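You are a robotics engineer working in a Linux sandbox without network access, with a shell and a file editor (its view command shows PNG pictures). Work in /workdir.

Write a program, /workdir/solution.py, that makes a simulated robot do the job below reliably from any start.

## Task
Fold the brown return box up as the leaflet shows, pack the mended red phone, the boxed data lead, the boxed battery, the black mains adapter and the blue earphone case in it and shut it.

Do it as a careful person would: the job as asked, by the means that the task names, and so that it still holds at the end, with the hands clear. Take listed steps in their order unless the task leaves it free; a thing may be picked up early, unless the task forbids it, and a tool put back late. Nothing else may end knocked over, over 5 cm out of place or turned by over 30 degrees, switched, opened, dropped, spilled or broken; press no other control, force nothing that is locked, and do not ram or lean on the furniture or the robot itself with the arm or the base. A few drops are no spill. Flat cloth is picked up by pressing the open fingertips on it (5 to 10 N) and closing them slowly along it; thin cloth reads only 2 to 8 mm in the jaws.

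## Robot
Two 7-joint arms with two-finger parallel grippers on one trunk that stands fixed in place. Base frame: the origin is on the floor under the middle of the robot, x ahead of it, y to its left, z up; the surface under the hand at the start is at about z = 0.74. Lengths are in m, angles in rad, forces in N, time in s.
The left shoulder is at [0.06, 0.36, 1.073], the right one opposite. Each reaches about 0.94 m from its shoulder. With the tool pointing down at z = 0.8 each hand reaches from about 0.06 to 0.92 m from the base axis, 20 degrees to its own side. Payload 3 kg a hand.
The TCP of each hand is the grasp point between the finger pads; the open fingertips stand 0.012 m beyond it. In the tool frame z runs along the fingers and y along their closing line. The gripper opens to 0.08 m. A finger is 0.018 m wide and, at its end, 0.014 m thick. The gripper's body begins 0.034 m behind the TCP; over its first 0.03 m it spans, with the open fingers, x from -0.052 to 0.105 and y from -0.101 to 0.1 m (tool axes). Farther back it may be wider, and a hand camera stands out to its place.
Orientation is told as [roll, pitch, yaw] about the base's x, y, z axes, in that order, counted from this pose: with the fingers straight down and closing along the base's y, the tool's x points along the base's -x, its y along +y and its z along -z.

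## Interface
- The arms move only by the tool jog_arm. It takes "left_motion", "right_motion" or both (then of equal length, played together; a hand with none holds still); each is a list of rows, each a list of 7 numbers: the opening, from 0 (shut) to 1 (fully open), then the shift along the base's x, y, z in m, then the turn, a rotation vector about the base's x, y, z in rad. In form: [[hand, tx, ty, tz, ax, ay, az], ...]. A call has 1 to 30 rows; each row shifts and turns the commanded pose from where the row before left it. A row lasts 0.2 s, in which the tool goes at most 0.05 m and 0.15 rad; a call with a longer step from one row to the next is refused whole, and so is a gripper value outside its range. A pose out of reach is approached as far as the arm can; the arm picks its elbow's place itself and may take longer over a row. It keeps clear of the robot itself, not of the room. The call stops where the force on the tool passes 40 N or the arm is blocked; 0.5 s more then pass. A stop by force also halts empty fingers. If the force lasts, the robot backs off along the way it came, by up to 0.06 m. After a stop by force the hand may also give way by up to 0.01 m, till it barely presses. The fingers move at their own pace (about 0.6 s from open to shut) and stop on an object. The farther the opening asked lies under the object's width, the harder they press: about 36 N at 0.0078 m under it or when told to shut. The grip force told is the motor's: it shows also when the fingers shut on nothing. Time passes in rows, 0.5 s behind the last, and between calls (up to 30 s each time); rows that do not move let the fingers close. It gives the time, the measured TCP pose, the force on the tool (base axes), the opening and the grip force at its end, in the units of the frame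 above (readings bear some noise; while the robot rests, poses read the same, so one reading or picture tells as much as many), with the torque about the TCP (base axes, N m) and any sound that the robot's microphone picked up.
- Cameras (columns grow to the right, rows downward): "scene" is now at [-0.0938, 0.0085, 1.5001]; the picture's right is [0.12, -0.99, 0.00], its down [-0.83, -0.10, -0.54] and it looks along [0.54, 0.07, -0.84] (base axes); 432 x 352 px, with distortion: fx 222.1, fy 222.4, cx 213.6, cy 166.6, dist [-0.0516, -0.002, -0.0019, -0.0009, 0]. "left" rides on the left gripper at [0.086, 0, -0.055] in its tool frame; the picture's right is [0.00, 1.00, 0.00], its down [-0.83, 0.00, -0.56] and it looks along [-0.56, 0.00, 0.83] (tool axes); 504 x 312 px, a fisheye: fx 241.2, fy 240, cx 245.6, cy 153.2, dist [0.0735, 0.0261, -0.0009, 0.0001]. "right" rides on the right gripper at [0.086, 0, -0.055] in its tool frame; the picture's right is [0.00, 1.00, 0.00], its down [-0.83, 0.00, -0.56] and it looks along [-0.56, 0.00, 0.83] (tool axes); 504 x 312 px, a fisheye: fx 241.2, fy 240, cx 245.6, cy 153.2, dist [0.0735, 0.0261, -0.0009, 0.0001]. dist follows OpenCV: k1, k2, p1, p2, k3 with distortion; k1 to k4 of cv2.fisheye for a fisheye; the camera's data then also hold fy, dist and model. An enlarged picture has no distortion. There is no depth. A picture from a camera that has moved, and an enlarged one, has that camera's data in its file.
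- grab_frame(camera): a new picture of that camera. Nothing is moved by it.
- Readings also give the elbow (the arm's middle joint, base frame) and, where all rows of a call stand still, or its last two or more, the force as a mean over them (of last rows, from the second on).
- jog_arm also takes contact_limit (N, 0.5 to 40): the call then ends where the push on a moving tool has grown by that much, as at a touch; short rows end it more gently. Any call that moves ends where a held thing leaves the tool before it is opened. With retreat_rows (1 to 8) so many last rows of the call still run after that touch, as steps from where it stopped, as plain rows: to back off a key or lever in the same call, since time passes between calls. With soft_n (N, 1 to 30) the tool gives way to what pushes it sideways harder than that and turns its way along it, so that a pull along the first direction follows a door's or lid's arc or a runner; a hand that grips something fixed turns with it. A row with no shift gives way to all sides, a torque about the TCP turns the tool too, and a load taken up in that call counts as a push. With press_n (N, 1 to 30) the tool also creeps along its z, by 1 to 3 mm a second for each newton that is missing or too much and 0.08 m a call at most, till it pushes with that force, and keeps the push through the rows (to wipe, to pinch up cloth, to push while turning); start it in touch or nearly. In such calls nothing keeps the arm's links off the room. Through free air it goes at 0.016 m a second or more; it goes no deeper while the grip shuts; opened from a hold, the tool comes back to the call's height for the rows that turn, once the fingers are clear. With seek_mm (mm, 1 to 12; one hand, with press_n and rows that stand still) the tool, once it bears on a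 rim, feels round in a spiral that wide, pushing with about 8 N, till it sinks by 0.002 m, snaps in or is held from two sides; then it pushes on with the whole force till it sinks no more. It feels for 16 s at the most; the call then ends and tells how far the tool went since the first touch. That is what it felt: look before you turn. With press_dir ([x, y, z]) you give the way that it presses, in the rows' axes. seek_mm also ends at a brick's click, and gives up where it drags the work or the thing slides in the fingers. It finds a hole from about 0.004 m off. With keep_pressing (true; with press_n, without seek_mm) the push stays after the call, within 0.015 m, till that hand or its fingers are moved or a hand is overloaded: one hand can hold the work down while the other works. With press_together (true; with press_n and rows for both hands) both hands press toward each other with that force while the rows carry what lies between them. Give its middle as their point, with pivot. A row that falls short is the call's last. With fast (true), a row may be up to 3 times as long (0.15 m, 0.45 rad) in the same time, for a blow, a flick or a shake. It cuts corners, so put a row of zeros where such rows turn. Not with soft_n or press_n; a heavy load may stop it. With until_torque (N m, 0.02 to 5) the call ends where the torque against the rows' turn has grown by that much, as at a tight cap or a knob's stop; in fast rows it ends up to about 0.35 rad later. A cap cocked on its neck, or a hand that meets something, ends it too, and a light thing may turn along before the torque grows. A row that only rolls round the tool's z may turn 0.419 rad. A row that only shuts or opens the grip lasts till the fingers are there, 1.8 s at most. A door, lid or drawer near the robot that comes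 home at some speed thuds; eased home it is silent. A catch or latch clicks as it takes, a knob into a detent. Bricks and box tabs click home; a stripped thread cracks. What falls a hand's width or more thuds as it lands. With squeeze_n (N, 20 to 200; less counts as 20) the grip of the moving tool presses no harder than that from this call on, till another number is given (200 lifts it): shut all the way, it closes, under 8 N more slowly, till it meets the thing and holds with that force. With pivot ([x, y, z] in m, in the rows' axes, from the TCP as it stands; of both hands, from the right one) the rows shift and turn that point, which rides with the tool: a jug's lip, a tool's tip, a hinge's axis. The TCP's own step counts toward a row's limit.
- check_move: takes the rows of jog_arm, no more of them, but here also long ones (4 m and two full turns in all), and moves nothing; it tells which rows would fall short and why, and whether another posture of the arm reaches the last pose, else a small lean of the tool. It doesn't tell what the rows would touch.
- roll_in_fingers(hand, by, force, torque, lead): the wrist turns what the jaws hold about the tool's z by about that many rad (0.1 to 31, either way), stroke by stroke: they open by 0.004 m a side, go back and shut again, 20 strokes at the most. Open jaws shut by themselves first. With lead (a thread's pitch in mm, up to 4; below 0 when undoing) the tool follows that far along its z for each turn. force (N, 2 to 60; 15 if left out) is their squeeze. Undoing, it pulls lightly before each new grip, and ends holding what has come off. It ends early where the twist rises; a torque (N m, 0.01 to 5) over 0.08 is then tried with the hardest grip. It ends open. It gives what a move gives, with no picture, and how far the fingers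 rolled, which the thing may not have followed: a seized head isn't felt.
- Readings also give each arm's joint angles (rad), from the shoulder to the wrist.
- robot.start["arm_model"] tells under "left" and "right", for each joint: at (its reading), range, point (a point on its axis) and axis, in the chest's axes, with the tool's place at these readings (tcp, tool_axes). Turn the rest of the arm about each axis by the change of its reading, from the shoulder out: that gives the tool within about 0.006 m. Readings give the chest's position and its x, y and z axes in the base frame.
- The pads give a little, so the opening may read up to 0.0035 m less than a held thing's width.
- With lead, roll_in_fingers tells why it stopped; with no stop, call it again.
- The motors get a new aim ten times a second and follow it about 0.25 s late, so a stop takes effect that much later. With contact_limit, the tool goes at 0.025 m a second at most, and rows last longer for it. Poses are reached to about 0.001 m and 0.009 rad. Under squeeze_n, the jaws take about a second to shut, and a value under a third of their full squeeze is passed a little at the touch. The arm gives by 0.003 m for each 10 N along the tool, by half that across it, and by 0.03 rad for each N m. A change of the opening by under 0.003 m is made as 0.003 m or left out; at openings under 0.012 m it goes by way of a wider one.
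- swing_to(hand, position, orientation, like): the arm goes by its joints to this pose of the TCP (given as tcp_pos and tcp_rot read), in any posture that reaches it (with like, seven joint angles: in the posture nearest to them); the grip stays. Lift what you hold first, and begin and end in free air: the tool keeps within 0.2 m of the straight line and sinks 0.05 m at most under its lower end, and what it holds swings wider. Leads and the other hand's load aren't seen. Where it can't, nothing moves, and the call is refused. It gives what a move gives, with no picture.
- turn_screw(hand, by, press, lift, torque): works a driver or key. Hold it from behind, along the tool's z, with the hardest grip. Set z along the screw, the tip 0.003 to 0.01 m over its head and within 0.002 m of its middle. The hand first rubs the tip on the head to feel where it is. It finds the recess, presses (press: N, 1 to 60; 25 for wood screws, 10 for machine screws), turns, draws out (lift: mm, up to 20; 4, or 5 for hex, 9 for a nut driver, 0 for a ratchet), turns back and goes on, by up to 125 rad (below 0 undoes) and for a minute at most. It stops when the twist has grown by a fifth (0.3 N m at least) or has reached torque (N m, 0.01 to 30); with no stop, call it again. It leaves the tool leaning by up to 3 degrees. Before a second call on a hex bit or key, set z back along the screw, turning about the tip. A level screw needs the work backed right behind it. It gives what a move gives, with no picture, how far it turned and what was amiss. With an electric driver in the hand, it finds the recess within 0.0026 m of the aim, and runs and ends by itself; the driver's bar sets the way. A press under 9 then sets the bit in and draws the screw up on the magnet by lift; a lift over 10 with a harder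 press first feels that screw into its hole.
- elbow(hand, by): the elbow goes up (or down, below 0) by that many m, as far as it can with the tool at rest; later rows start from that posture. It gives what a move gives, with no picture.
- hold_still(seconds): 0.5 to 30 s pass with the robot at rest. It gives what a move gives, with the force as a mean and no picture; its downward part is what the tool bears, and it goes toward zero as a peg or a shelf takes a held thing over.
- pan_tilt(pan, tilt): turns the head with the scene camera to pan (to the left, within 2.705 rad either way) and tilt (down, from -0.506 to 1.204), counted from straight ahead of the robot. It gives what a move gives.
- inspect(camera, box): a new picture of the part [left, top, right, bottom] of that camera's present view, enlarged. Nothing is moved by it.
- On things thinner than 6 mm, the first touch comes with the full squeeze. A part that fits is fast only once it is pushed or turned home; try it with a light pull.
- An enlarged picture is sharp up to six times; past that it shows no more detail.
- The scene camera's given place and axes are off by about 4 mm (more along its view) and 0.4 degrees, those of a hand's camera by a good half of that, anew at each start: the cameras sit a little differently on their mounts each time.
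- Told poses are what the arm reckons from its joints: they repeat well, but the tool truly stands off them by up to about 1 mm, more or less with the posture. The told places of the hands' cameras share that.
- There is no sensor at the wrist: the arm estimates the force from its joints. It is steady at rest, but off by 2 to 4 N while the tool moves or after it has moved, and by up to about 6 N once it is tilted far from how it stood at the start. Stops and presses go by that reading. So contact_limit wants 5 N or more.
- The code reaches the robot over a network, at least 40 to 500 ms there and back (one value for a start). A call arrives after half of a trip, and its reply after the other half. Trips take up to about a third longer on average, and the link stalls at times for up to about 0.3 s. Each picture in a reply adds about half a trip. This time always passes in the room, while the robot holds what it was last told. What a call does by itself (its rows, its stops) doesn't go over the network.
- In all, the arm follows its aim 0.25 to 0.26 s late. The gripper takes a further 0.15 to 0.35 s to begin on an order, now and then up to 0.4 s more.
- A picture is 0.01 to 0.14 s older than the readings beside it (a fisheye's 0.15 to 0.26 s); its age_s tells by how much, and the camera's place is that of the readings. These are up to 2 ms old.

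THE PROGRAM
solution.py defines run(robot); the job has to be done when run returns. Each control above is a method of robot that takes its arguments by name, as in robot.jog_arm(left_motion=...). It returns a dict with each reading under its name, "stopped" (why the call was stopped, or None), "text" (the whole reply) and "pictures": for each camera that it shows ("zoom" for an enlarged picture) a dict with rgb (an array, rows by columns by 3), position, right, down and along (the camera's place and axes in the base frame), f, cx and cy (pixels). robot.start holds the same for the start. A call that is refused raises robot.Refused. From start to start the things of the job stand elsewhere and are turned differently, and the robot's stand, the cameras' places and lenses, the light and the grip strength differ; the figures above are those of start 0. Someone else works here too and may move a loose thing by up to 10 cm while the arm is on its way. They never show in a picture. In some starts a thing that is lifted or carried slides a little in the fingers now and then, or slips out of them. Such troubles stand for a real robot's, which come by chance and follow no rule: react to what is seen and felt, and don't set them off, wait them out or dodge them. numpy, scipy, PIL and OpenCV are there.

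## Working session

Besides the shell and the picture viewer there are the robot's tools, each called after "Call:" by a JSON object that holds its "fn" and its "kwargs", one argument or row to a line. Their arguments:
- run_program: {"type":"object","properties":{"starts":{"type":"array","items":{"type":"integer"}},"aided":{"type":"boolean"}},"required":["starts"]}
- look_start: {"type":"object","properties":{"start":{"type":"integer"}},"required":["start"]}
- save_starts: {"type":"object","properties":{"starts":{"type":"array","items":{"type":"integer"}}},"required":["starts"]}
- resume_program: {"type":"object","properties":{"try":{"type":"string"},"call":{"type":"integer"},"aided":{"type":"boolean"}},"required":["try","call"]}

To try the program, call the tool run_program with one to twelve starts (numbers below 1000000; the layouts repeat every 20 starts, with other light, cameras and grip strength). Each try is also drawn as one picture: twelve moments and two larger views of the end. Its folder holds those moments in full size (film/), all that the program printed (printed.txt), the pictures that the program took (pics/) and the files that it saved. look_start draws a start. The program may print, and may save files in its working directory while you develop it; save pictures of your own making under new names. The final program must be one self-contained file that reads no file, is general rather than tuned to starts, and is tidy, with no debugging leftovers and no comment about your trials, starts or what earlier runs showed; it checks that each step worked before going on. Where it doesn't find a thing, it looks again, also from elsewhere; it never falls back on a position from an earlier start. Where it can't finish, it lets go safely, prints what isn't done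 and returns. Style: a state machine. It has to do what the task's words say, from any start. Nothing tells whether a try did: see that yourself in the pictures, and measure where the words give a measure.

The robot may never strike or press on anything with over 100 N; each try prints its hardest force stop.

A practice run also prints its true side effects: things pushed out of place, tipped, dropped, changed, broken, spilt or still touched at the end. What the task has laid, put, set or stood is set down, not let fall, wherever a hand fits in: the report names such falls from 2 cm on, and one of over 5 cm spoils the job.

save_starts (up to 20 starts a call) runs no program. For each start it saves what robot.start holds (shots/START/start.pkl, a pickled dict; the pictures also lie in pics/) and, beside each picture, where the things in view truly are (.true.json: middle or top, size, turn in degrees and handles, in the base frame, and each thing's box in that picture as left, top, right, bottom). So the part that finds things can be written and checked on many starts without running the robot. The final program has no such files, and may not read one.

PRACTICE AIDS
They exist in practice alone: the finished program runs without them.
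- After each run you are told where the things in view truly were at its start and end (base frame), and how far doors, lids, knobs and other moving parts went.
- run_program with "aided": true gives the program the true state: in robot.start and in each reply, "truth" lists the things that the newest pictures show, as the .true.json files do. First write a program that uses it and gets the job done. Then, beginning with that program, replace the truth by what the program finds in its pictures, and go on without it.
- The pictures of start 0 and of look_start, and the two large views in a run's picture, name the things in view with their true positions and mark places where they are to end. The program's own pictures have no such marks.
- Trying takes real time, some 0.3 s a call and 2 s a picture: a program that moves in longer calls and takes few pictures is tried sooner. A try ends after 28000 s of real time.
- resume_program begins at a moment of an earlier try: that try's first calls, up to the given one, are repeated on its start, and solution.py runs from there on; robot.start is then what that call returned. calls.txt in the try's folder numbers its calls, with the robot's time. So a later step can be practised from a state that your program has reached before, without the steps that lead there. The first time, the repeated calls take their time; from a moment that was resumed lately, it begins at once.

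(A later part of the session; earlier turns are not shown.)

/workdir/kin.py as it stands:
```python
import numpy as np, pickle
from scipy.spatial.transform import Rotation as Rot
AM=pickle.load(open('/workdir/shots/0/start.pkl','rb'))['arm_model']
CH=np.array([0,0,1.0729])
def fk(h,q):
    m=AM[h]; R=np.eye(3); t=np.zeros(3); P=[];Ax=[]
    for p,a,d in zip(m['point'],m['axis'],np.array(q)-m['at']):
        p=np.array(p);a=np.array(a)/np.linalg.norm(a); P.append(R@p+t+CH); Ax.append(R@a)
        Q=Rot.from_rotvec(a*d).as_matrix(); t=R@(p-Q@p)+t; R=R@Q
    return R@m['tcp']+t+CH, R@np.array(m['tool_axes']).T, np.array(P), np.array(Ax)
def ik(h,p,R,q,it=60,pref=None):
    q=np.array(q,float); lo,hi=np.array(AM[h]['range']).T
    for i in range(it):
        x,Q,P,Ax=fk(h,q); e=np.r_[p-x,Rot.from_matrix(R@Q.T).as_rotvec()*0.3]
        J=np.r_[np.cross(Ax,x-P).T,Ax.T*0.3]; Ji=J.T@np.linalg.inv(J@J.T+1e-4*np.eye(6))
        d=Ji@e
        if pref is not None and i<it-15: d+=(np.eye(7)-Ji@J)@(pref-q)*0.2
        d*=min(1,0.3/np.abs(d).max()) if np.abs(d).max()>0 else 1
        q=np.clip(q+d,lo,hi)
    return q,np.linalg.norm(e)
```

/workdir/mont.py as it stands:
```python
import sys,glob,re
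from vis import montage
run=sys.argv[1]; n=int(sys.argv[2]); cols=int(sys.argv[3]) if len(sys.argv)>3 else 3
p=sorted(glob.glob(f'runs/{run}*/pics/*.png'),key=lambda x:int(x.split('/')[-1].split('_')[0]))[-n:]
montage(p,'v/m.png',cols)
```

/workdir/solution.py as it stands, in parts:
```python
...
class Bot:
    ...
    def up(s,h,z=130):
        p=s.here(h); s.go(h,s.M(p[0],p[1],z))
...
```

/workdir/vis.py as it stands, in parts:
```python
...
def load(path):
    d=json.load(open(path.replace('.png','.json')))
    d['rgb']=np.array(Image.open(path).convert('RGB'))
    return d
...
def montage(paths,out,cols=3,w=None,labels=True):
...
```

Call:
{"fn": "resume_program", "kwargs": {
  "try": "runs/048_start0",
  "call": 453,
  "aided": true
}}

```text
start 0: the program ran to its end; ended at 732 s after 22 calls; force stops 0; side effects: none; picture: runs/049_start0/film.png
truly, at the start (base frame, m): brown return box middle [0.434, 0.16, 0.741], turned 3.0 degrees; mended red phone middle [0.329, -0.192, 0.752], turned -90.0 degrees; brown return box inside top [0.434, 0.162, 0.743], turned 3.0 degrees; boxed data lead middle [0.404, -0.174, 0.752], turned -90.0 degrees; boxed battery middle [0.478, -0.212, 0.752], turned -90.0 degrees; black mains adapter middle [0.549, -0.168, 0.754], turned -90.0 degrees; blue earphone case middle [0.599, -0.23, 0.753], turned -90.0 degrees; box leaflet middle [0.789, 0.08, 0.873], turned -89.0 degrees; grey goods tray middle [0.461, -0.192, 0.744], turned -90.0 degrees; white charging lead middle [0.567, -0.31, 0.742]; brown return box right side middle [0.576, 0.167, 0.741], turned to 0.0 degrees (shut 90.0, open 0.0); black charging lead middle [0.567, -0.434, 0.742]; brown return box right front ear middle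 [0.581, 0.049, 0.741], turned to -0.0 degrees (shut 90.0, open 0.0); small flat plug middle [0.666, -0.284, 0.744], turned -90.0 degrees; wide plug middle [0.667, -0.336, 0.744], turned -90.0 degrees; brown return box right back ear middle [0.57, 0.284, 0.741], turned to 0.0 degrees (shut 90.0, open 0.0)
truly, at the end (base frame, m): brown return box middle [0.515, -0.007, 0.741], turned 0.0 degrees; brown return box wall top middle [0.515, -0.096, 0.803], turned to 79.4 degrees (shut 90.0, open 0.0); brown return box front wall middle [0.515, -0.099, 0.772], turned to 89.6 degrees (shut 90.0, open 0.0); brown return box inner wall middle [0.515, -0.092, 0.774], turned to 99.8 degrees (shut 90.0, open 0.0); brown return box lid flap middle [0.515, -0.087, 0.773], turned to 86.8 degrees (shut 90.0, open 0.0); brown return box back wall middle [0.515, 0.086, 0.772], turned to 88.0 degrees (shut 90.0, open 0.0); brown return box left back ear middle [0.433, 0.081, 0.772], turned to 89.8 degrees (shut 90.0, open 0.0); brown return box lid middle [0.515, 0.0, 0.801], turned to 93.1 degrees (shut 90.0, open 0.0); grey goods tray middle [0.457, -0.191, 0.744], turned -90.0 degrees; brown return box right lid wing middle [0.623, -0.004, 0.777], turned to 88.3 degrees (shut 90.0, open 0.0); brown return box left lid wing middle [0.407, -0.003, 0.777], turned to 88.3 degrees (shut 90.0, open 0.0); brown return box right side middle [0.627, -0.007, 0.772], turned to 89.4 degrees (shut 90.0, open 0.0); brown return box left side middle [0.403, -0.007, 0.772], turned to 89.4 degrees (shut 90.0, open 0.0); white charging lead middle [0.567, -0.31, 0.742]; box leaflet middle [0.789, 0.08, 0.873], turned -89.0 degrees; black charging lead middle [0.567, -0.434, 0.742]
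truly, parts that move: brown return box right side turns from 90 (shut) to 0 (open) degrees: 0 at the start, 0 to 89.4 on the way, 89.4 at the end; brown return box right front ear turns from 90 (shut) to 0 (open) degrees: -0 at the start, -0 to -0 on the way, -0 at the end; brown return box right back ear turns from 90 (shut) to 0 (open) degrees: 0 at the start, 0 to 90.1 on the way, 89.8 at the end; brown return box lid flap turns from 90 (shut) to 0 (open) degrees: 40.2 at the start, 40.2 to 99.4 on the way, 86.8 at the end; brown return box back wall turns from 90 (shut) to 0 (open) degrees: 90.4 at the start, 86.4 to 90.4 on the way, 88 at the end; brown return box left back ear turns from 90 (shut) to 0 (open) degrees: 90 at the start, 89.3 to 90 on the way, 89.8 at the end; brown return box wall top turns from 90 (shut) to 0 (open) degrees: 79.4 at the start, 79.4 to 79.4 on the way, 79.4 at the end; brown return box lid turns from 90 (shut) to 0 (open) degrees: 56.5 at the start, 56.5 to 93.1 on the way, 93.1 at the end
      wt=79.4 lf=93.2 bw=87.3 lbe=89.4 iw=99.8 fw=89.6 l=83.5 rbe=89.4 (0.515, -0.007, 0.0, 0)
z90 t=697.8  l [-35.1 148.1 34.5] e[-0.5 0. -1. ] F[-0.9 -1. 2.9] w0.0545 r [ 0.1 -63.8 97.2] e[ 0.1 1.6 -0.1] F[-2.5 -0.9 -0.5] w0.0
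      lf=92.2 l=85.9 rlw=88.0
z80 t=699.3  l [-35. 148.2 34. ] e[-0.4 0.1 -1.5] F[-1.2 -1.1 0.9] w0.0545 r [ 0.2 -63.7 87.4] e[0.2 1.7 0.1] F[-3.3 -2.5 0.4] w0.0
      lf=90.2 l=89.2
z75 t=700.5  l [-35. 148.2 34.1] e[-0.4 0.1 -1.4] F[-1.1 -1.1 1. ] w0.0545 r [ 0. -63.7 82. ] e[ 0. 1.7 -0.3] F[-3.2 -2. 0.6] w0.0
      lf=88.8 l=90.9
z72 t=701.6  l [-35. 148.2 34.1] e[-0.4 0.1 -1.4] F[-1.1 -1.1 0.9] w0.0545 r [ -0.2 -64. 79. ] e[-0.2 1.4 -0.3] F[-3.1 -0.9 0.4] w0.0
      lf=88.0 l=91.9
z69 t=702.7  l [-35. 148.2 34.1] e[-0.4 0.1 -1.4] F[-1.1 -1.1 0.9] w0.0545 r [ -0.2 -64.1 76.3] e[-0.2 1.3 0. ] F[-2.6 -0.3 0.8] w0.0
      lf=87.1 bw=88.0 l=92.8
left off t=706.2  l [-35.3 189.9 138.1] e[-0.3 -0.1 -1.9] F[-0.7 0.7 0.7] w0.0545 r [ 0.1 -63.9 75.6] e[ 0.1 1.5 -0.7] F[-2.7 -1. -0.8] w0.0
      llw=88.3 rs=89.4 ls=89.4
```

```bash
cd /workdir && python3 mont.py 049 4 2
```

```text
(no output)
```

View /workdir/v/m.png

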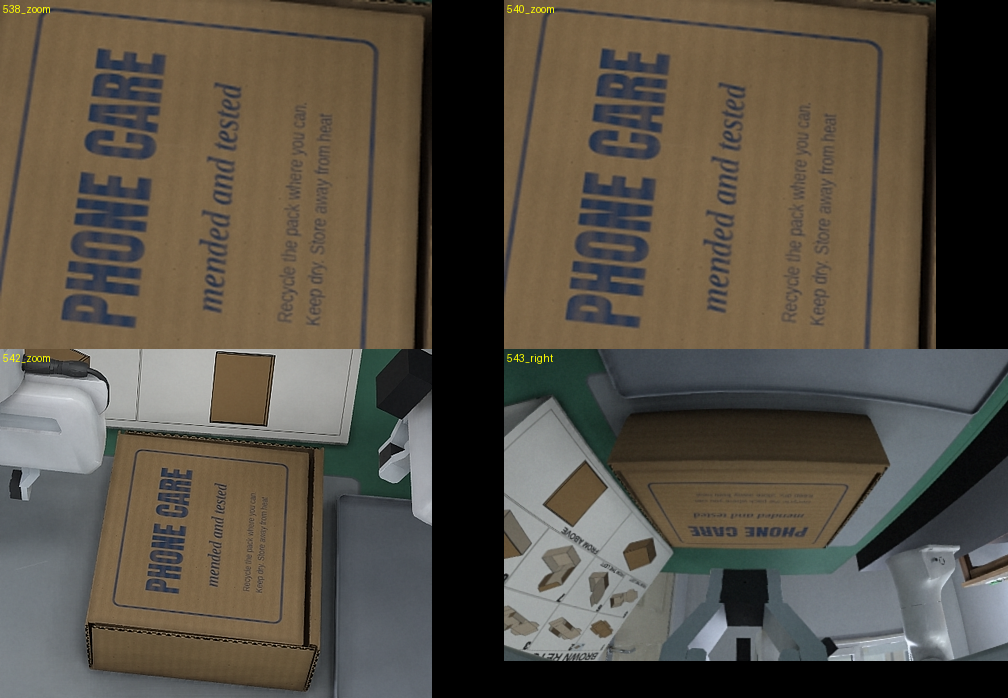

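```bash
cd /workdir && for r in 018 019 020 021 022 023 031 034 036 038 039; do echo "=== $r $(wc -l < runs/${r}_start0/calls.txt)"; sed -n '/^def run/,$p' runs/${r}_start0/solution.py; done
```

```text
=== 018 86
def run(robot):
    b=Bot(robot); b.look(100,90); M=b.M
    for y in (0.36,0.28):
      for R in (b.ori(90),b.ori(90,0,15),b.ori(90,0,-15)):
        rows=[b.rowto('left',A(0.42,y,0.785),R)]+[[0,-0.01,0,0,0,0,0]]*29
        t=robot.check_move(left_motion=rows)['text']; m=re.search(r'row (\d+)',t); print(y,R[:,2].round(2),0.43-0.01*int(m.group(1)) if m else None,t[t.find('('):][:90])
    RL=b.ori(90); RR=b.ori(-90)
    b.move(left=[(M(60,200,200),RL,0),(M(60,200,60),)],right=[(M(0,-120,200),RR,0)])
    b.hold('left',60,200,RL,0)
    b.view(M(0,0,0),70)
    b.ear('right',1,-1,RR)
    b.ear('right',-1,-1,RR,0)
    b.park('left','right'); b.look(0,50)
=== 019 88
def run(robot):
    b=Bot(robot); b.frame((0.434,0.16),2.7); M=b.M
    RL=b.ori(180,25); RR=b.ori(-90)
    b.move(left=[(M(40,150,200),RL,0),(M(10,75,50),)],right=[(M(-100,-200,200),RR,0),(M(-190,-20,80),)])
    b.hold('left',10,75,RL,0,z=17.2)
    b.view(M(0,50,0),90)
    n=(-1,0)
    d=b.lift('right',(-111.5,-20),n,61.5,RR); print('d',d)
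    if b.now('left side')<10: return
    b.over('right',(-111.5-d,-70),n,61.5,(156,))
    b.park('left')
    b.path('right',[(M(-113,0,100),RR,0.5),(M(-113,0,50),)]); b.go('right',op=0,squeeze_n=20); b.wait(1); b.show('grip','right'); b.angles()
    b.go('right',A(0.415-0.1115,0.19,0.79),rz(-2.7)@RR,step=0.01,turn=0.03); b.show('slid','right')
    b.go('right',op=0.5); b.park('right'); b.look(100,90)
    if b.c[0]>0.42: return
    RL=b.ori(90); RR=b.ori(0)
    b.move(left=[(M(150,150,150),RL,0),(M(190,20,60),)],right=[(M(-50,-150,150),RR,0),(M(-50,-75,90),)])
    b.hold('right',-50,-75,RR,0)
    n=(1,0)
    d=b.lift('left',(111.5,20),n,61.5,RL); print('d',d)
    if b.now('right side')<10: return
    b.over('left',(111.5+d,75),n,61.5,(156,))
    b.park('left','right'); b.look(100,90)
    RL=b.ori(180,15); RR=b.ori(-90)
    b.move(left=[(M(-10,120,150),RL,0),(M(-10,120,90),)],right=[(M(0,-150,150),RR,0)])
    b.hold('left',-10,120,RL,0,z=16.5)
    b.view(M(0,0,0),70)
    b.ear('right',1,-1,RR)
    b.ear('right',-1,-1,RR,0.05)
    b.park('left','right'); b.look(0,50)
=== 020 91
def run(robot):
    b=Bot(robot); b.look(100,90); M=b.M
    RL=b.ori(180,15); RR=b.ori(-90)
    b.move(left=[(M(-5,80,150),RL,0),(M(-5,80,90),)],right=[(M(0,-150,150),RR,0)])
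    b.hold('left',-5,80,RL,0,z=16.5)
    b.view(M(0,0,0),70)
    b.ear('right',1,-1,RR)
    b.ear('right',-1,-1,RR,0.2)
    b.park('left','right'); b.look(0,50)
=== 021 88
def run(robot):
    b=Bot(robot); b.look(100,90); M=b.M
    RL=b.ori(90); RR=b.ori(0,15)
    b.move(right=[(M(10,-120,150),RR,0),(M(10,-120,90),)],left=[(M(0,170,150),RL,0)])
    b.hold('right',10,-120,RR,0,z=16.5)
    b.view(M(0,0,0),70)
    b.ear('left',1,1,RL,0.11)
    b.ear('left',-1,1,RL,0.11)
    b.park('left','right'); b.look(0,70)
    RL=b.ori(0); RR=b.ori(0)
    b.move(right=[(M(62,-230,150),RR,0),(M(62,-243,70),)],left=[(M(-15,60,150),RL,0),(M(-15,60,90),)])
    b.hold('left',-15,60,RL,0)
    b.view(M(0,-50,0),70); b.q()
    d=b.lift('right',(62,-91.5),(0,-1),131.5,RR,top=35); print(d)
    b.view(M(0,-50,0),50)
=== 022 118
def run(robot):
    b=Bot(robot); b.look(100,90); M=b.M
    RL=b.ori(90); RR=b.ori(0,15)
    b.move(right=[(M(10,-120,150),RR,0),(M(10,-120,90),)],left=[(M(0,170,150),RL,0)])
    b.hold('right',10,-120,RR,0,z=16.5)
    b.view(M(0,0,0),70)
    b.ear('left',1,1,RL)
    b.ear('left',-1,1,RL)
    b.up('right',150)
    RL=b.ori(180,15); RR=b.ori(-90)
    b.move(left=[(M(-10,130,150),RL,0),(M(-10,120,90),)],right=[(M(0,-150,150),RR,0)])
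    b.hold('left',-10,120,RL,0,z=16.5)
    b.view(M(0,0,0),70)
    b.ear('right',1,-1,RR)
    b.ear('right',-1,-1,RR)
    b.park('left','right'); b.look(0,50)
=== 023 143
def run(robot):
    b=Bot(robot); b.look(100,90); M=b.M
    def backear(su):
        RL=b.ori(90); RR=b.ori(0,15)
        b.move(right=[(M(10,-120,150),RR,0),(M(10,-120,90),)],left=[(M(0,170,150),RL,0)])
        b.hold('right',10,-120,RR,0,z=16.5)
        b.view(M(0,0,0),70)
        b.ear('left',su,1,RL); b.up('right',150)
    def frontear(su):
        RL=b.ori(180,15); RR=b.ori(-90)
        b.move(left=[(M(-10,130,150),RL,0),(M(-10,120,90),)],right=[(M(0,-150,150),RR,0)])
        b.hold('left',-10,120,RL,0,z=16.5)
        b.view(M(0,0,0),70)
        b.ear('right',su,-1,RR); b.up('left',150)
    backear(1); frontear(1); b.park('left'); b.shift(0.51,0.17)
    backear(-1); frontear(-1)
    b.park('left','right'); b.look(0,50)
=== 031 211
def run(robot):
    b=Bot(robot); b.look(0,90); M=b.M
    RL=b.ori(179,0,12); RR=b.ori(181,10); u=62
    b.move(right=[(M(62,-230,150),RR,0),(M(62,-243,70),)],left=[(M(-10,78,150),RL,0),(M(-10,78,90),)])
    b.hold('left',-10,78,RL,0,z=17.3)
    d=b.lift('right',(u,-91.5),(0,-1),131.5,RR,top=41,N=6)
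    d=b.lift('right',(u,-91.5),(0,-1),131.5,RR,top=18,N=5,release=False,a0=6)
    b.rollover('right',u)
    b.P('left',[(-10,78,30),(-10,100,80)]); b.angles()
    b.go('left',M(0,100,80),b.ori(90))
    b.view(M(0,0,30),50)
    b.upright('left',-1)
    b.upright('left',1); b.park('left')
    b.view(M(0,-50,30),40)
    b.pinch('right',u)
    b.park('right'); b.view(M(0,-50,0),40)
=== 034 215
def run(robot):
    b=Bot(robot); b.frame((0.513,0.171),0.35); M=b.M; u=62
    RL=b.ori(179,0,12)
    b.move(left=[(M(-10,78,150),RL,0),(M(-10,78,40),)])
    b.pinch('right',u)
    b.park('right','left'); b.view(M(0,-50,0),40)
=== 036 288
def run(robot):
    b=Bot(robot); b.look(100,90); M=b.M
    RL=b.ori(90); RR=b.ori(0,20)
    b.move(left=[(M(150,350,150),RL,0),(M(180,280,60),)],right=[(M(-70,0,170),b.ori(-90),0),(M(-70,200,150),RR,0),(M(-70,200,90),)])
    b.hold('right',-70,200,RR,0,z=16.9)
    n=(1,0)
    d=b.lift('left',(105,275),n,56,RL); print('d',d)
    b.over('left',(105+d,285),n,56,(160,168),rr=43)
    b.park('left','right'); b.look(100,90)
    b.shift2(0.515,-0.005)
    RL=b.ori(180,25); RR=b.ori(-90)
    b.move(left=[(M(40,330,200),RL,0),(M(20,310,50),)],right=[(M(-150,100,200),RR,0),(M(-180,235,80),)])
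    b.hold('left',20,310,RL,0,z=17.2)
    n=(-1,0)
    d=b.lift('right',(-105,235),n,56,RR); print('d',d)
    b.over('right',(-105-d,230),n,56,(160,168),rr=43)
    b.park('left','right'); b.look(100,90)
=== 038 327
def run(robot):
    b=Bot(robot); b.look(100,90); M=b.M
    print(list(b.T))
    RL=b.ori(180); RR=b.ori(-90,-12)
    b.move(left=[(M(35,400,200),RL,0),(M(35,402,60),)],right=[(M(0,100,170),RR,0.5),(M(0,176,150),),(M(0,176,50),)])
    b.hold('right',0,176,RR,0.5,z=16.4)
    n=(0,1)
    d=b.lift('left',(35,325),n,57,RL); print('d',d)
    b.over('left',(35,325+d),n,57,(110,118),rr=43)
    RR=b.ori(-90,-25)
    b.path('right',[(M(0,176,130),),(M(0,-115,130),RR,1),(M(0,-115,49),)])
    b.go('right',M(0,-108,49),step=0.004); b.show('back')
    b.view(M(0,100,50),90)
    T=lambda v,z:(M(35,v+12.5,z+12.2),)
    b.path('left',[T(375,90),T(365,36)],step=0.02)
    for w in ([(340,38),(328,45)],[(323,71),(305,107)],[(278,141),(244,170)],[(205,192),(165,204)],[(125,208),(90,203)],[(70,196)]):
        b.path('left',[T(*x) for x in w],step=0.012); b.show(f'c{w[-1]}'); b.angles()
    b.view(M(0,100,100),90)
    b.path('left',[T(125,215),T(180,225),T(260,235),T(400,220)],step=0.02); b.angles()
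    b.view(M(0,100,50),90)
=== 039 342
def run(robot):
    b=Bot(robot); b.look(100,90); M=b.M
    b.frame((0.515,-0.005),0)
    RR=b.ori(180,-25)
    b.path('right',[(M(0,176,130),),(M(-40,-88,130),RR,0.5),(M(-50,-88,80),),(M(-40,-88,54),)],step=0.025)
    b.go('right',op=0,squeeze_n=40); b.wait(0.6); b.show('grip')
    T=lambda be,tl,tf,r=40,op=None:(M(20,*b.lidpt(be,tl,tf,r)),b.ori(180,0,90-be-tl-tf),op)
    b.path('left',[T(0,0,70,100,0.5),T(0,0,70)],step=0.02)
    b.go('left',op=0,squeeze_n=40); b.wait(0.6); b.show('grip'); b.lidang()
    for w in ([(4,4,69),(10,9,66)],[(22,16,58),(35,21,48)],[(50,25,36),(65,26,25)],[(78,25,16)],[(88,23,10)]):
        b.path('left',[T(*x) for x in w],step=0.012); b.show(f'c{w[-1]}'); b.lidang()
    b.view(M(0,60,130),90)
    b.path('left',[T(*x) for x in ((78,23,16),(65,20,25),(55,16,33),(45,12,40))],step=0.012); b.show('back'); b.lidang()
    b.go('left',op=1); b.wait(0.5); b.lidang()
    b.path('left',[T(45,12,40,120)]); b.lidang()
    b.view(M(0,100,50),90)
```

```bash
cd /workdir && python3 - <<'E'
import json,glob,pickle
d=pickle.load(open('shots/3/start.pkl','rb'))
print(d.keys()); print(d['pictures']['scene'].keys())
f=glob.glob('shots/3/**/*scene*.true.json',recursive=True); t=json.load(open(f[0]))
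for x in (t if isinstance(t,list) else t['things']): print(x)
E
```

```text
dict_keys(['stopped', 'text', 'clock', 'left_tcp_pos', 'left_tcp_rot', 'left_force', 'left_ft_torque', 'left_width', 'left_grasp_force', 'left_joint angles', 'left_elbow', 'right_tcp_pos', 'right_tcp_rot', 'right_force', 'right_ft_torque', 'right_width', 'right_grasp_force', 'right_joint angles', 'right_elbow', 'chest position', 'chest axes', 'head pan, tilt', 'pictures', 'arm_model'])
dict_keys(['position', 'right', 'down', 'along', 'f', 'cx', 'cy', 'fy', 'dist', 'model', 'age_s', 'rgb'])
{'name': 'brown return box', 'centre': [0.499, 0.213, 0.741], 'size': [0.223, 0.183, 0.003], 'yaw': -8.0, 'tilt': 0, 'foot_top_z': [0.74, 0.743], 'box': [137, 148, 191, 193]}
{'name': 'mended red phone', 'centre': [0.406, -0.09, 0.752], 'size': [0.102, 0.043, 0.016], 'yaw': -89.0, 'tilt': 0, 'foot_top_z': [0.744, 0.76], 'box': [222, 181, 248, 192]}
{'name': 'brown return box inside', 'top': [0.499, 0.215, 0.743], 'size': [0.196, 0.146], 'yaw': -8.0}
{'name': 'boxed data lead', 'centre': [0.481, -0.071, 0.752], 'size': [0.072, 0.042, 0.017], 'yaw': -89.0, 'tilt': 0, 'foot_top_z': [0.744, 0.761], 'box': [222, 167, 239, 177]}
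{'name': 'boxed battery', 'centre': [0.555, -0.108, 0.752], 'size': [0.066, 0.046, 0.016], 'yaw': -89.0, 'tilt': 0, 'foot_top_z': [0.744, 0.76], 'box': [230, 154, 245, 164]}
{'name': 'black mains adapter', 'centre': [0.626, -0.063, 0.754], 'size': [0.06, 0.036, 0.02], 'yaw': -89.0, 'tilt': 0, 'foot_top_z': [0.744, 0.764], 'box': [222, 143, 234, 151]}
{'name': 'blue earphone case', 'centre': [0.677, -0.124, 0.753], 'size': [0.048, 0.048, 0.018], 'yaw': -89.0, 'tilt': 0, 'foot_top_z': [0.744, 0.762], 'box': [234, 135, 245, 144]}
{'name': 'grey goods tray', 'centre': [0.538, -0.088, 0.744], 'size': [0.14, 0.34, 0.009], 'yaw': -89.0, 'tilt': 0, 'foot_top_z': [0.74, 0.749], 'box': [218, 136, 253, 196]}
{'name': 'white charging lead', 'centre': [0.667, -0.21, 0.742], 'corners': [[0.611, -0.187, 0.742], [0.614, -0.237, 0.742], [0.747, -0.236, 0.744], [0.747, -0.184, 0.744]], 'top_z': 0.744, 'box': [249, 131, 267, 154]}
{'name': 'brown return box back wall', 'centre': [0.516, 0.334, 0.741], 'moves': 'turns', 'axis': [0.99, -0.14, 0.0], 'pivot': [0.512, 0.304, 0.741], 'now': -0.0, 'shut_open': [90.0, 0.0], 'box': [123, 147, 153, 187]}
{'name': 'brown return box right side', 'centre': [0.639, 0.193, 0.741], 'moves': 'turns', 'axis': [-0.14, -0.99, 0.0], 'pivot': [0.609, 0.197, 0.741], 'now': 0.0, 'shut_open': [90.0, 0.0], 'box': [154, 139, 193, 153]}
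{'name': 'brown return box front wall', 'centre': [0.481, 0.092, 0.741], 'moves': 'turns', 'axis': [-0.99, 0.14, 0.0], 'pivot': [0.485, 0.123, 0.741], 'now': -0.0, 'shut_open': [90.0, 0.0], 'box': [179, 153, 204, 196]}
{'name': 'brown return box right back ear', 'centre': [0.656, 0.31, 0.741], 'handles': [[0.655, 0.332, 0.741]], 'moves': 'turns', 'axis': [0.99, -0.14, 0.0], 'pivot': [0.652, 0.28, 0.741], 'now': 0.0, 'shut_open': [90.0, 0.0], 'box': [143, 139, 158, 148]}
{'name': 'brown return box left side', 'centre': [0.358, 0.234, 0.741], 'moves': 'turns', 'axis': [0.14, 0.99, 0.0], 'pivot': [0.388, 0.229, 0.741], 'now': -0.0, 'shut_open': [90.0, 0.0], 'box': [132, 187, 179, 207]}
{'name': 'brown return box wall top', 'centre': [0.476, 0.059, 0.741], 'moves': 'turns', 'axis': [-0.99, 0.14, 0.0], 'pivot': [0.477, 0.062, 0.741], 'now': -0.0, 'shut_open': [90.0, 0.0], 'box': [194, 155, 206, 195]}
{'name': 'black charging lead', 'centre': [0.667, -0.334, 0.742], 'corners': [[0.611, -0.311, 0.742], [0.614, -0.361, 0.742], [0.747, -0.36, 0.744], [0.747, -0.308, 0.744]], 'top_z': 0.744, 'box': [275, 132, 292, 154]}
```

```bash
cd /workdir && python3 - <<'E'
import glob
from vis import montage
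def last(r,k=1): return sorted(glob.glob(f'runs/{r}*/pics/*.png'),key=lambda x:int(x.split('/')[-1].split('_')[0]))[-k]
montage([last('019'),last('023'),last('034'),last('036'),last('039'),last('044')],'v/m.png',3)
E
```

```text
(no output)
```

View /workdir/v/m.png

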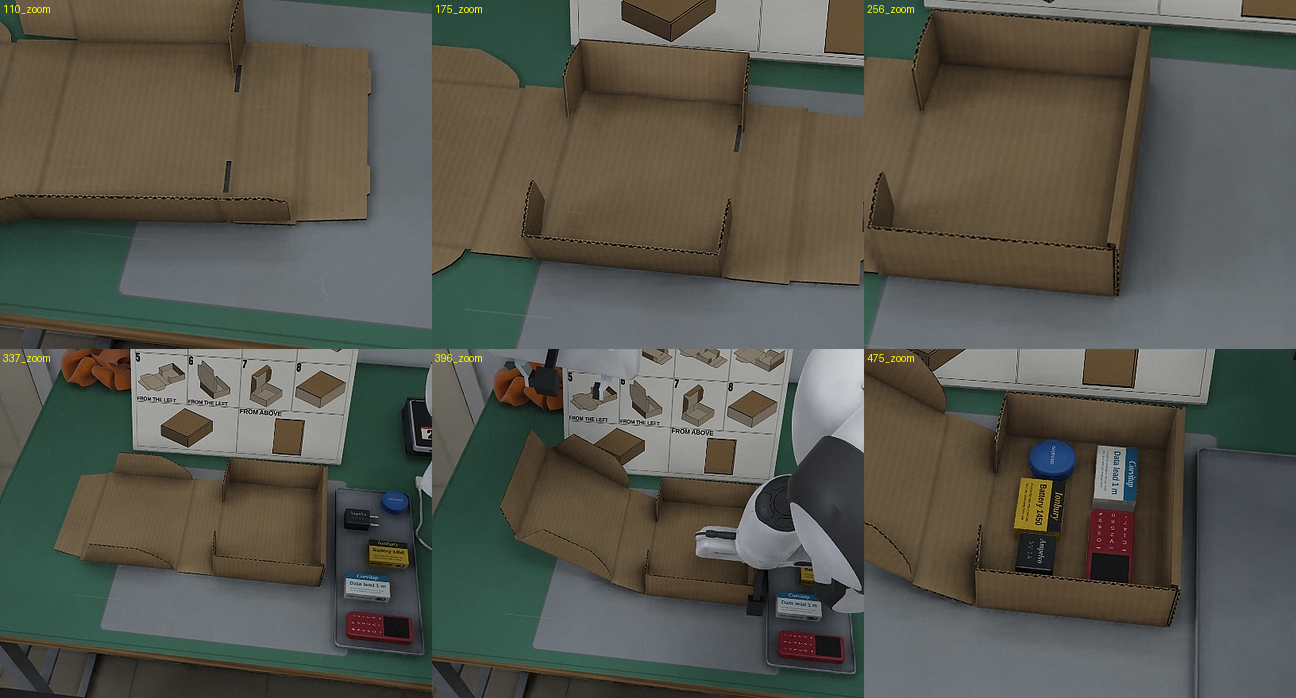

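View /workdir/v/scenes0.png

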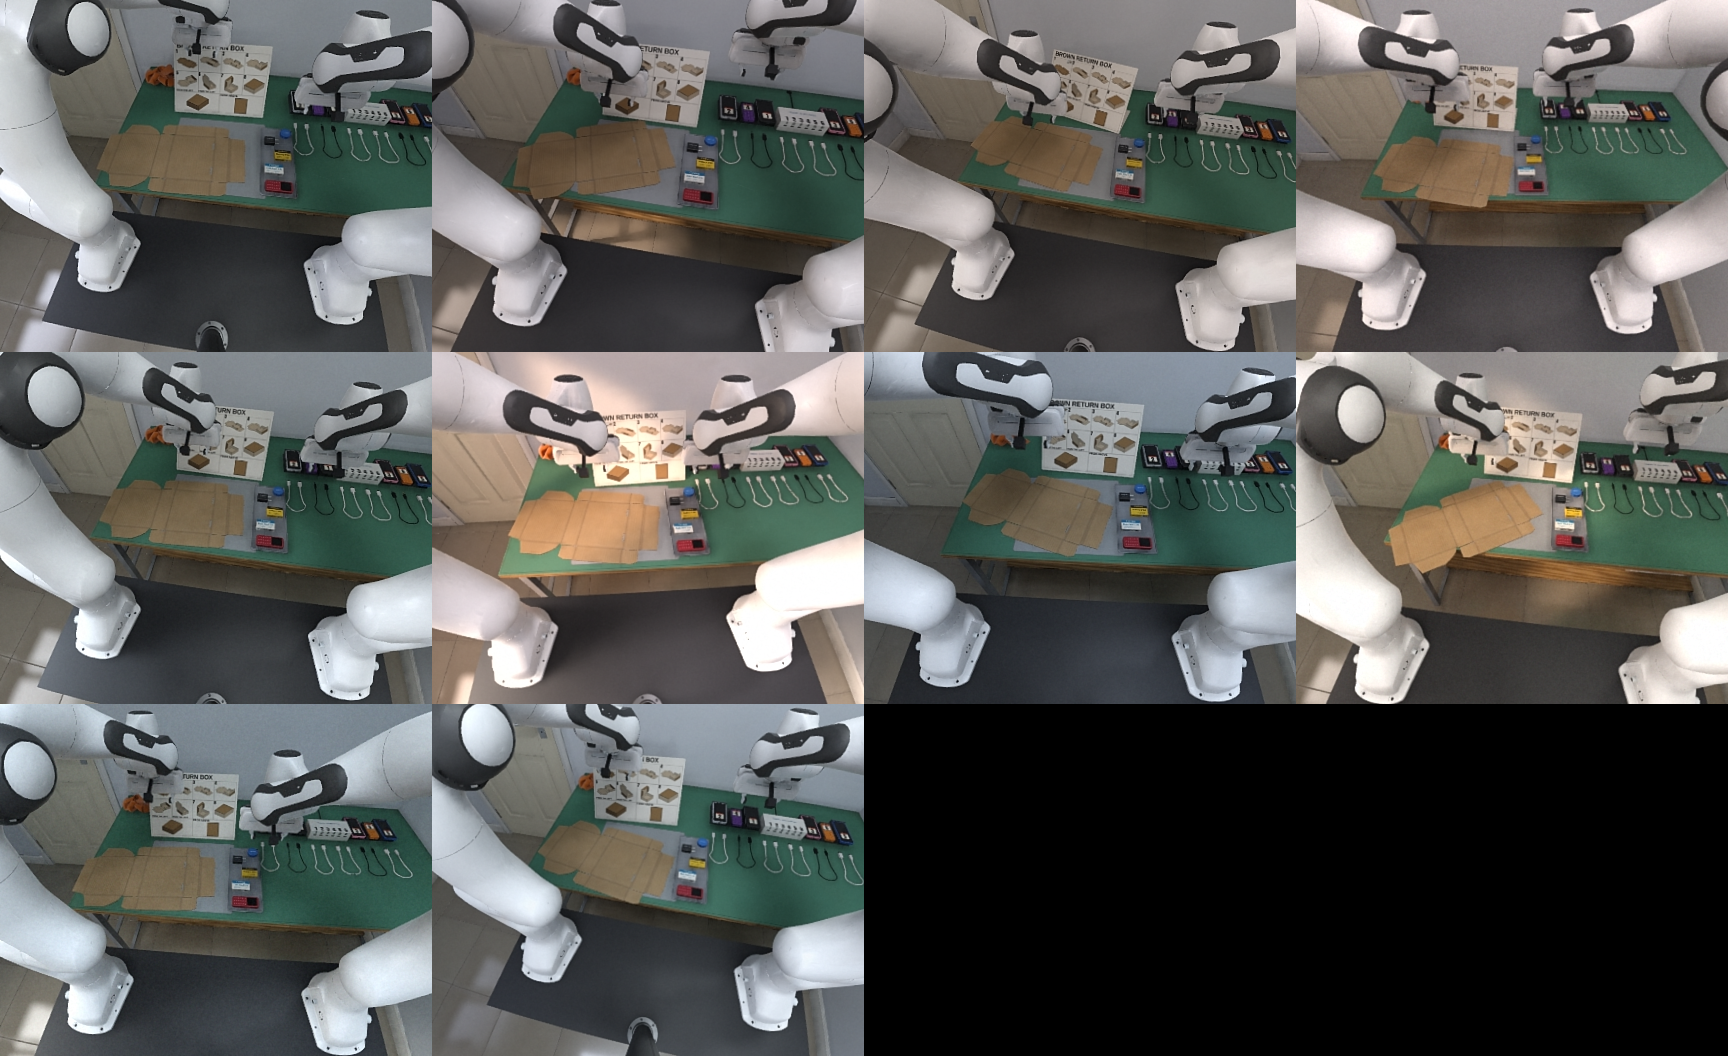

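```bash
cd /workdir && python3 - <<'E'
import json,glob,pickle,numpy as np
for s in range(20):
    T={}
    for f in glob.glob(f'shots/{s}/**/*.true.json',recursive=True):
        t=json.load(open(f))
        for x in (t if isinstance(t,list) else t['things']): T[x['name']]=x
    d=pickle.load(open(f'shots/{s}/start.pkl','rb'))
    g=lambda k:(T[k]['centre'][:2],T[k]['yaw']) if k in T else None
    print(s,'box',g('brown return box'),'tray',g('grey goods tray'),'leaf',g('box leaflet'),'head',d['head pan, tilt'],'L',d['left_tcp_pos'],'R',d['right_tcp_pos'])
print(T.get('box leaflet'))
E
```

```text
0 box ([0.434, 0.16], 3.0) tray ([0.461, -0.192], -90.0) leaf ([0.789, 0.08], -89.0) head [0.12, 0.995] L [0.6783, 0.1418, 1.0492] R [0.4661, -0.2706, 1.0125]
1 box ([0.523, 0.237], 20.0) tray None leaf None head [0.176, 0.92] L [0.535, 0.2163, 0.991] R [0.63, -0.2077, 1.0782]
2 box ([0.523, 0.264], -9.0) tray ([0.508, -0.093], -90.0) leaf None head [0.185, 0.932] L [0.4737, 0.2649, 0.9868] R [0.5366, -0.2159, 1.0232]
3 box ([0.499, 0.213], -8.0) tray ([0.538, -0.088], -89.0) leaf None head [0.012, 0.911] L [0.5228, 0.2302, 1.0533] R [0.5623, -0.1742, 1.0495]
4 box ([0.491, 0.185], 3.0) tray ([0.508, -0.143], -90.0) leaf ([0.819, 0.099], -92.0) head [0.15, 0.935] L [0.5863, 0.1833, 0.98] R [0.5545, -0.2925, 0.9782]
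5 box ([0.454, 0.137], -8.0) tray ([0.458, -0.193], -90.0) leaf None head [-0.054, 0.934] L [0.4989, 0.1475, 0.9952] R [0.4683, -0.2457, 0.9971]
6 box ([0.516, 0.126], -18.0) tray ([0.508, -0.193], -90.0) leaf None head [0.054, 0.927] L [0.4972, 0.1684, 1.0733] R [0.5053, -0.3749, 1.0075]
7 box ([0.582, 0.201], 33.0) tray None leaf None head [0.124, 0.85] L [0.6292, 0.2071, 0.9771] R [0.6011, -0.3417, 1.0813]
8 box ([0.492, 0.256], 4.0) tray ([0.508, -0.093], -90.0) leaf ([0.83, 0.165], -89.0) head [0.084, 0.895] L [0.6255, 0.2579, 1.0321] R [0.5072, -0.144, 0.9831]
9 box ([0.426, 0.219], -9.0) tray None leaf ([0.774, 0.215], -86.0) head [0.19, 0.991] L [0.5953, 0.2572, 1.0432] R [0.572, -0.2626, 1.0315]
10 box ([0.543, 0.169], 6.0) tray ([0.558, -0.143], -90.0) leaf None head [-0.038, 0.859] L [0.5944, 0.1562, 1.0353] R [0.5882, -0.2578, 0.9854]
11 box ([0.518, 0.129], 5.0) tray ([0.558, -0.193], -90.0) leaf None head [-0.014, 0.869] L [0.6353, 0.1323, 1.0703] R [0.4734, -0.2727, 0.9912]
12 box ([0.453, 0.174], -17.0) tray ([0.501, -0.144], -90.0) leaf None head [0.148, 0.956] L [0.4918, 0.2072, 1.0273] R [0.4601, -0.2381, 1.0274]
13 box ([0.446, 0.193], -4.0) tray None leaf None head [0.127, 0.918] L [0.4761, 0.2015, 1.0001] R [0.6131, -0.3371, 1.0162]
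14 box ([0.45, 0.109], -15.0) tray None leaf None head [-0.099, 0.915] L [0.4783, 0.0804, 0.982] R [0.5651, -0.4064, 1.0283]
15 box ([0.443, 0.209], -1.0) tray None leaf ([0.789, 0.18], -93.0) head [0.141, 0.963] L [0.5366, 0.1756, 1.0079] R [0.5241, -0.1916, 1.0555]
16 box ([0.466, 0.262], -8.0) tray ([0.508, -0.093], -90.0) leaf ([0.835, 0.154], -87.0) head [-0.01, 1.056] L [0.5773, 0.2733, 1.0655] R [0.5253, -0.1197, 1.0642]
17 box ([0.463, 0.216], 12.0) tray None leaf ([0.805, 0.198], -89.0) head [0.178, 1.065] L [0.538, 0.2269, 1.0328] R [0.5982, -0.2646, 1.0608]
18 box ([0.627, 0.213], 7.0) tray ([0.608, -0.093], -90.0) leaf None head [0.028, 0.82] L [0.5334, 0.3108, 0.9946] R [0.5722, -0.183, 1.0274]
19 box ([0.444, 0.211], 7.0) tray ([0.508, -0.093], -90.0) leaf None head [0.017, 0.935] L [0.5793, 0.337, 1.0361] R [0.5089, -0.23, 0.982]
None
```

```bash
mkdir -p /workdir/src && cd /workdir && cat > src/a_motion.py <<'E'
"""Fold the return box, pack the five goods in it and shut it.

Lengths are in mm, angles in degrees, and heights count from the table top.
The box frame has its origin in the middle of the box's base: v runs towards
the lid, u across it and away from the robot.
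"""
import cv2
import numpy as np
from scipy.spatial.transform import Rotation

HANDS = ("left", "right")
TABLE_Z = 740.0
FINGERS_DOWN = np.diag([-1.0, 1.0, -1.0])
UP = np.array([0.0, 0.0, 1.0])
TIP = 12.2            # from the TCP to the fingertips
FINGER = 12.5         # thickness of a fingertip
BODY_END = 101.0      # half length of the gripper's body
BODY_FOOT = 35.3      # from the TCP up to the gripper's body
PARK = {"left": ((420, 560, 270), 135), "right": ((400, -420, 270), 225)}
PARK_POSTURE = {"left": [0.5, -0.2, 0.0, 2.2, 0.0, 1.0, 1.3],
                "right": [-0.2, -0.3, 0.0, 2.3, 0.0, 1.0, -1.0]}
MID_AZIMUTH = {"left": 115, "right": 245}


class Setback(Exception):
    """A step did not go as planned."""


def vec(*values):
    return np.array(values, float)


def sin(angle):
    return np.sin(np.radians(angle))


def cos(angle):
    return np.cos(np.radians(angle))


def spin(axis, angle):
    return Rotation.from_euler(axis, angle, degrees=True).as_matrix()


def wrap(angle, middle=0.0):
    return (angle - middle + 180) % 360 - 180 + middle


class Frame:
    """A place and a heading on the table."""

    def __init__(self, x=0.0, y=0.0, yaw=0.0):
        self.x, self.y, self.yaw = x, y, yaw
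        self.origin = vec(x, y, 0)
        self.axes = spin("z", yaw)

    def point(self, local):
        return self.origin + np.asarray(local, float) @ self.axes.T

    def local(self, point):
        return (point - self.origin) @ self.axes

    def tool(self, azimuth, lean=0, roll=0):
        """Fingers down, with the camera's side towards `azimuth`.

        `lean` tips the wrist away from that side, `roll` tips it along the closing line.
        """
        return self.axes @ spin("z", azimuth - 180) @ spin("x", -roll) @ spin("y", lean) @ FINGERS_DOWN

    def at(self, local, rot=None, gap=None):
        """A waypoint; the tool's orientation and the jaws' gap stay as they are unless given."""
        return self.point(local), rot, gap


BASE = Frame()


class Arms:
    """Both arms, moved through waypoints."""

    def __init__(self, robot):
        self.robot = robot
        self.reading = robot.start
        self.aim = {}
        self.gap = {hand: self.width(hand) for hand in HANDS}
        self.resync(*HANDS)

    def pos(self, hand):
        return np.array(self.reading[hand + "_tcp_pos"]) * 1000 - UP * TABLE_Z

    def rot(self, hand):
        return Rotation.from_euler("xyz", self.reading[hand + "_tcp_rot"]).as_matrix() @ FINGERS_DOWN

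    def force(self, hand):
        return np.array(self.reading[hand + "_force"])

    def width(self, hand):
        return self.reading[hand + "_width"] * 1000

    def resync(self, *hands):
        for hand in hands:
            self.aim[hand] = self.pos(hand), self.rot(hand)

    def wait(self, seconds=0.5):
        self.reading = self.robot.hold_still(seconds=seconds)

    def _rows(self, paths, step, turn):
        """Cut the paths into rows of jog_arm, with both hands in step."""
        aim = {hand: self.aim[hand] for hand in paths}
        rows = {hand: [] for hand in paths}
        for k in range(max(map(len, paths.values()))):
            legs, count = {}, 1
            for hand, path in paths.items():
                pos, rot, gap = path[min(k, len(path) - 1)]
                pos = aim[hand][0] if pos is None else pos
                rot = aim[hand][1] if rot is None else rot
                self.gap[hand] = self.gap[hand] if gap is None else gap
                shift = pos - aim[hand][0]
                twist = Rotation.from_matrix(rot @ aim[hand][1].T).as_rotvec()
                count = max(count, np.linalg.norm(shift) / step, np.degrees(np.linalg.norm(twist)) / turn)
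                legs[hand] = np.r_[shift / 1000, twist]
                aim[hand] = pos, rot
            count = int(np.ceil(count))
            for hand in paths:
                opening = float(np.clip(self.gap[hand] / 80, 0, 1))
                rows[hand] += [[opening, *(legs[hand] / count).tolist()]] * count
        return rows

    def move(self, step=40, turn=7.5, squeeze=None, **paths):
        """Play the paths given as left= and right=; raises Setback if a hand doesn't get through."""
        rows = self._rows(paths, step, turn)
        options = {} if squeeze is None else {"squeeze_n": squeeze}
        for first in range(0, len(next(iter(rows.values()))), 30):
            part = {hand: rows[hand][first:first + 30] for hand in rows}
            self.reading = self.robot.jog_arm(**{hand + "_motion": part[hand] for hand in part}, **options)
            for hand in part:
                pos, rot = self.aim[hand]
                for row in np.array(part[hand]):
                    pos, rot = pos + row[1:4] * 1000, Rotation.from_rotvec(row[4:]).as_matrix() @ rot
                self.aim[hand] = pos, rot
            why = self.reading["stopped"]
            if not why and any(np.linalg.norm(self.pos(hand) - self.aim[hand][0]) > 12 for hand in part):
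                why = "a hand fell short of its aim"
            if why:
                self.resync(*part)
                raise Setback(why)

    def go(self, hand, *path, **options):
        self.move(**{hand: path}, **options)

    def jaws(self, hand, gap, squeeze=None):
        """Set the jaws' gap, wait for the fingers and tell the width that they reached."""
        self.go(hand, (None, None, gap), squeeze=squeeze)
        self.wait(0.6)
        return self.width(hand)

    def _route(self, hand, goal, height):
        """Up, across and down to the goal, turning the wrist the way that its joint allows."""
        pos, rot = self.aim[hand]
        azimuths = [wrap(np.degrees(np.arctan2(r[1, 0], r[0, 0])), MID_AZIMUTH[hand]) for r in (rot, goal[1])]
        start, end = vec(*pos[:2], max(pos[2], height)), vec(*goal[0][:2], max(goal[0][2], height))
        return [(start, None, None), ((start + end) / 2, BASE.tool(np.mean(azimuths)), None),
                (end, goal[1], goal[2]), goal]

    def travel(self, height=150, **goals):
        self.move(step=45, **{hand: self._route(hand, goal, height) for hand, goal in goals.items()})

    def swing(self, hand, goal, posture):
        """Go to the goal by the joints, into the posture nearest to the given one."""
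        pos, rot, _ = goal
        try:
            self.reading = self.robot.swing_to(
                hand=hand, position=((pos + UP * TABLE_Z) / 1000).tolist(), like=list(posture),
                orientation=Rotation.from_matrix(rot @ FINGERS_DOWN).as_euler("xyz").tolist())
        except self.robot.Refused as refusal:
            raise Setback(str(refusal))
        self.resync(hand)
        self.go(hand, goal)

    def park(self, *hands, height=150):
        """Take the hands out of the scene camera's view, with the elbows up."""
        goals = {hand: BASE.at(PARK[hand][0], BASE.tool(PARK[hand][1])) for hand in hands or HANDS}
        self.travel(height, **goals)
        for hand, goal in goals.items():
            if abs(self.reading[hand + "_joint angles"][2]) > 0.5:
                self.swing(hand, goal, PARK_POSTURE[hand])
E
python3 - <<'E'
import sys; sys.path.insert(0,'/workdir'); sys.path.insert(0,'/workdir/src')
from a_motion import *
from kin import *
np.set_printoptions(precision=2,suppress=True)
for h,q0 in (('left',[0.232,0.347,0.124,1.658,-0.045,1.14,0.37]),('right',[0.108,-0.323,0.108,2.578,0.042,0.885,0.183])):
    p,az=PARK[h]; q=np.array(q0)
    for i in range(5):
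        pref=q.copy(); pref[2]=0
        q,e=ik(h,(vec(*p)+UP*740)/1000,BASE.tool(az),q,pref=pref)
    print(h,q,e, AM[h]['range'])
E
cat > /tmp/dev_survey.py <<'E'
import pickle
def run(robot):
    arms=Arms(robot); log=[]; T={}
    def keep(tag,r):
        for k,p in r['pictures'].items(): log.append((tag,k,p,r.get('truth')))
        for t in r.get('truth') or []: T[t['name']]=t
        return r
    def zoom(tag,X,half):
        p=robot.start['pictures']['scene']; X=(np.array(X)+UP*740)/1000-p['position']; u=p['f']*(X@p['right'])/(X@p['along'])+p['cx']; v=p['f']*(X@p['down'])/(X@p['along'])+p['cy']
        keep(tag,robot.inspect(camera='scene',box=[int(x) for x in (max(0,u-half),max(0,v-half*.81),u+half,v+half*.81)]))
    keep('start',robot.start)
    arms.park(height=290); print([arms.reading[h+'_joint angles'] for h in HANDS])
    keep('scene',robot.grab_frame(camera='scene'))
    b=T['brown return box']; box=Frame(b['centre'][0]*1000,b['centre'][1]*1000,b['yaw'])
    zoom('bench',(600,150,0),125)
    zoom('blank',box.point((0,80,0)),88)
    for h,v in (('left',100),('right',-100)):
        c=box.point((0,v,0))
        for az in (180,0):
            arms.travel(260,**{h:BASE.at(c+vec(20*cos(az),0,260),BASE.tool(az,14),80)}); arms.wait()
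            keep(f'{h}{az}',robot.grab_frame(camera=h)); print(h,az,T['brown return box']['centre'],arms.reading[h+'_joint angles'])
        if h=='right' and 'boxed battery' in T:
            c=np.array(T['boxed battery']['centre'])*1000; c[2]=0
            zoom('tray',c,40)
            arms.travel(260,right=BASE.at(c+vec(0,20,170),BASE.tool(270,10),80)); arms.wait()
            keep('tray',robot.grab_frame(camera=h))
        arms.park(h,height=260); print(arms.reading[h+'_joint angles'])
    zoom('blank',box.point((0,80,0)),88)
    pickle.dump(log,open('log.pkl','wb'))
E
cat src/a_motion.py /tmp/dev_survey.py > solution.py
```

```text
left [-0.45 -0.33 -0.06  2.59 -0.03  0.88 -1.27] 2.95351613243438e-16 [[-2.86234, 2.86234], [-1.72788, 1.72788], [-2.86234, 2.86234], [0.10472, 3.03687], [-2.86234, 2.86234], [-0.57596, 3.12414], [-3.64774, 2.07694]]
right [-0.13 -0.56 -0.05  2.78 -0.03  0.92 -0.94] 1.5698721513564367e-16 [[-2.86234, 2.86234], [-1.72788, 1.72788], [-2.86234, 2.86234], [0.10472, 3.03687], [-2.86234, 2.86234], [-0.57596, 3.12414], [-3.64774, 2.07694]]
```

```bash
cd /workdir && python3 - <<'E'
s=open('src/a_motion.py').read()
s=s.replace('"right": ((400, -420, 270), 225)}','"right": ((450, -440, 270), 225)}')
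s=s.replace('''[0.5, -0.2, 0.0, 2.2, 0.0, 1.0, 1.3]''','[-0.5, -0.35, 0.0, 2.6, 0.0, 0.9, -1.3]').replace('[-0.2, -0.3, 0.0, 2.3, 0.0, 1.0, -1.0]','[-0.2, -0.35, 0.0, 2.6, 0.0, 0.9, -1.0]')
open('src/a_motion.py','w').write(s)
E
cat src/a_motion.py /tmp/dev_survey.py > solution.py
```

```text
(no output)
```

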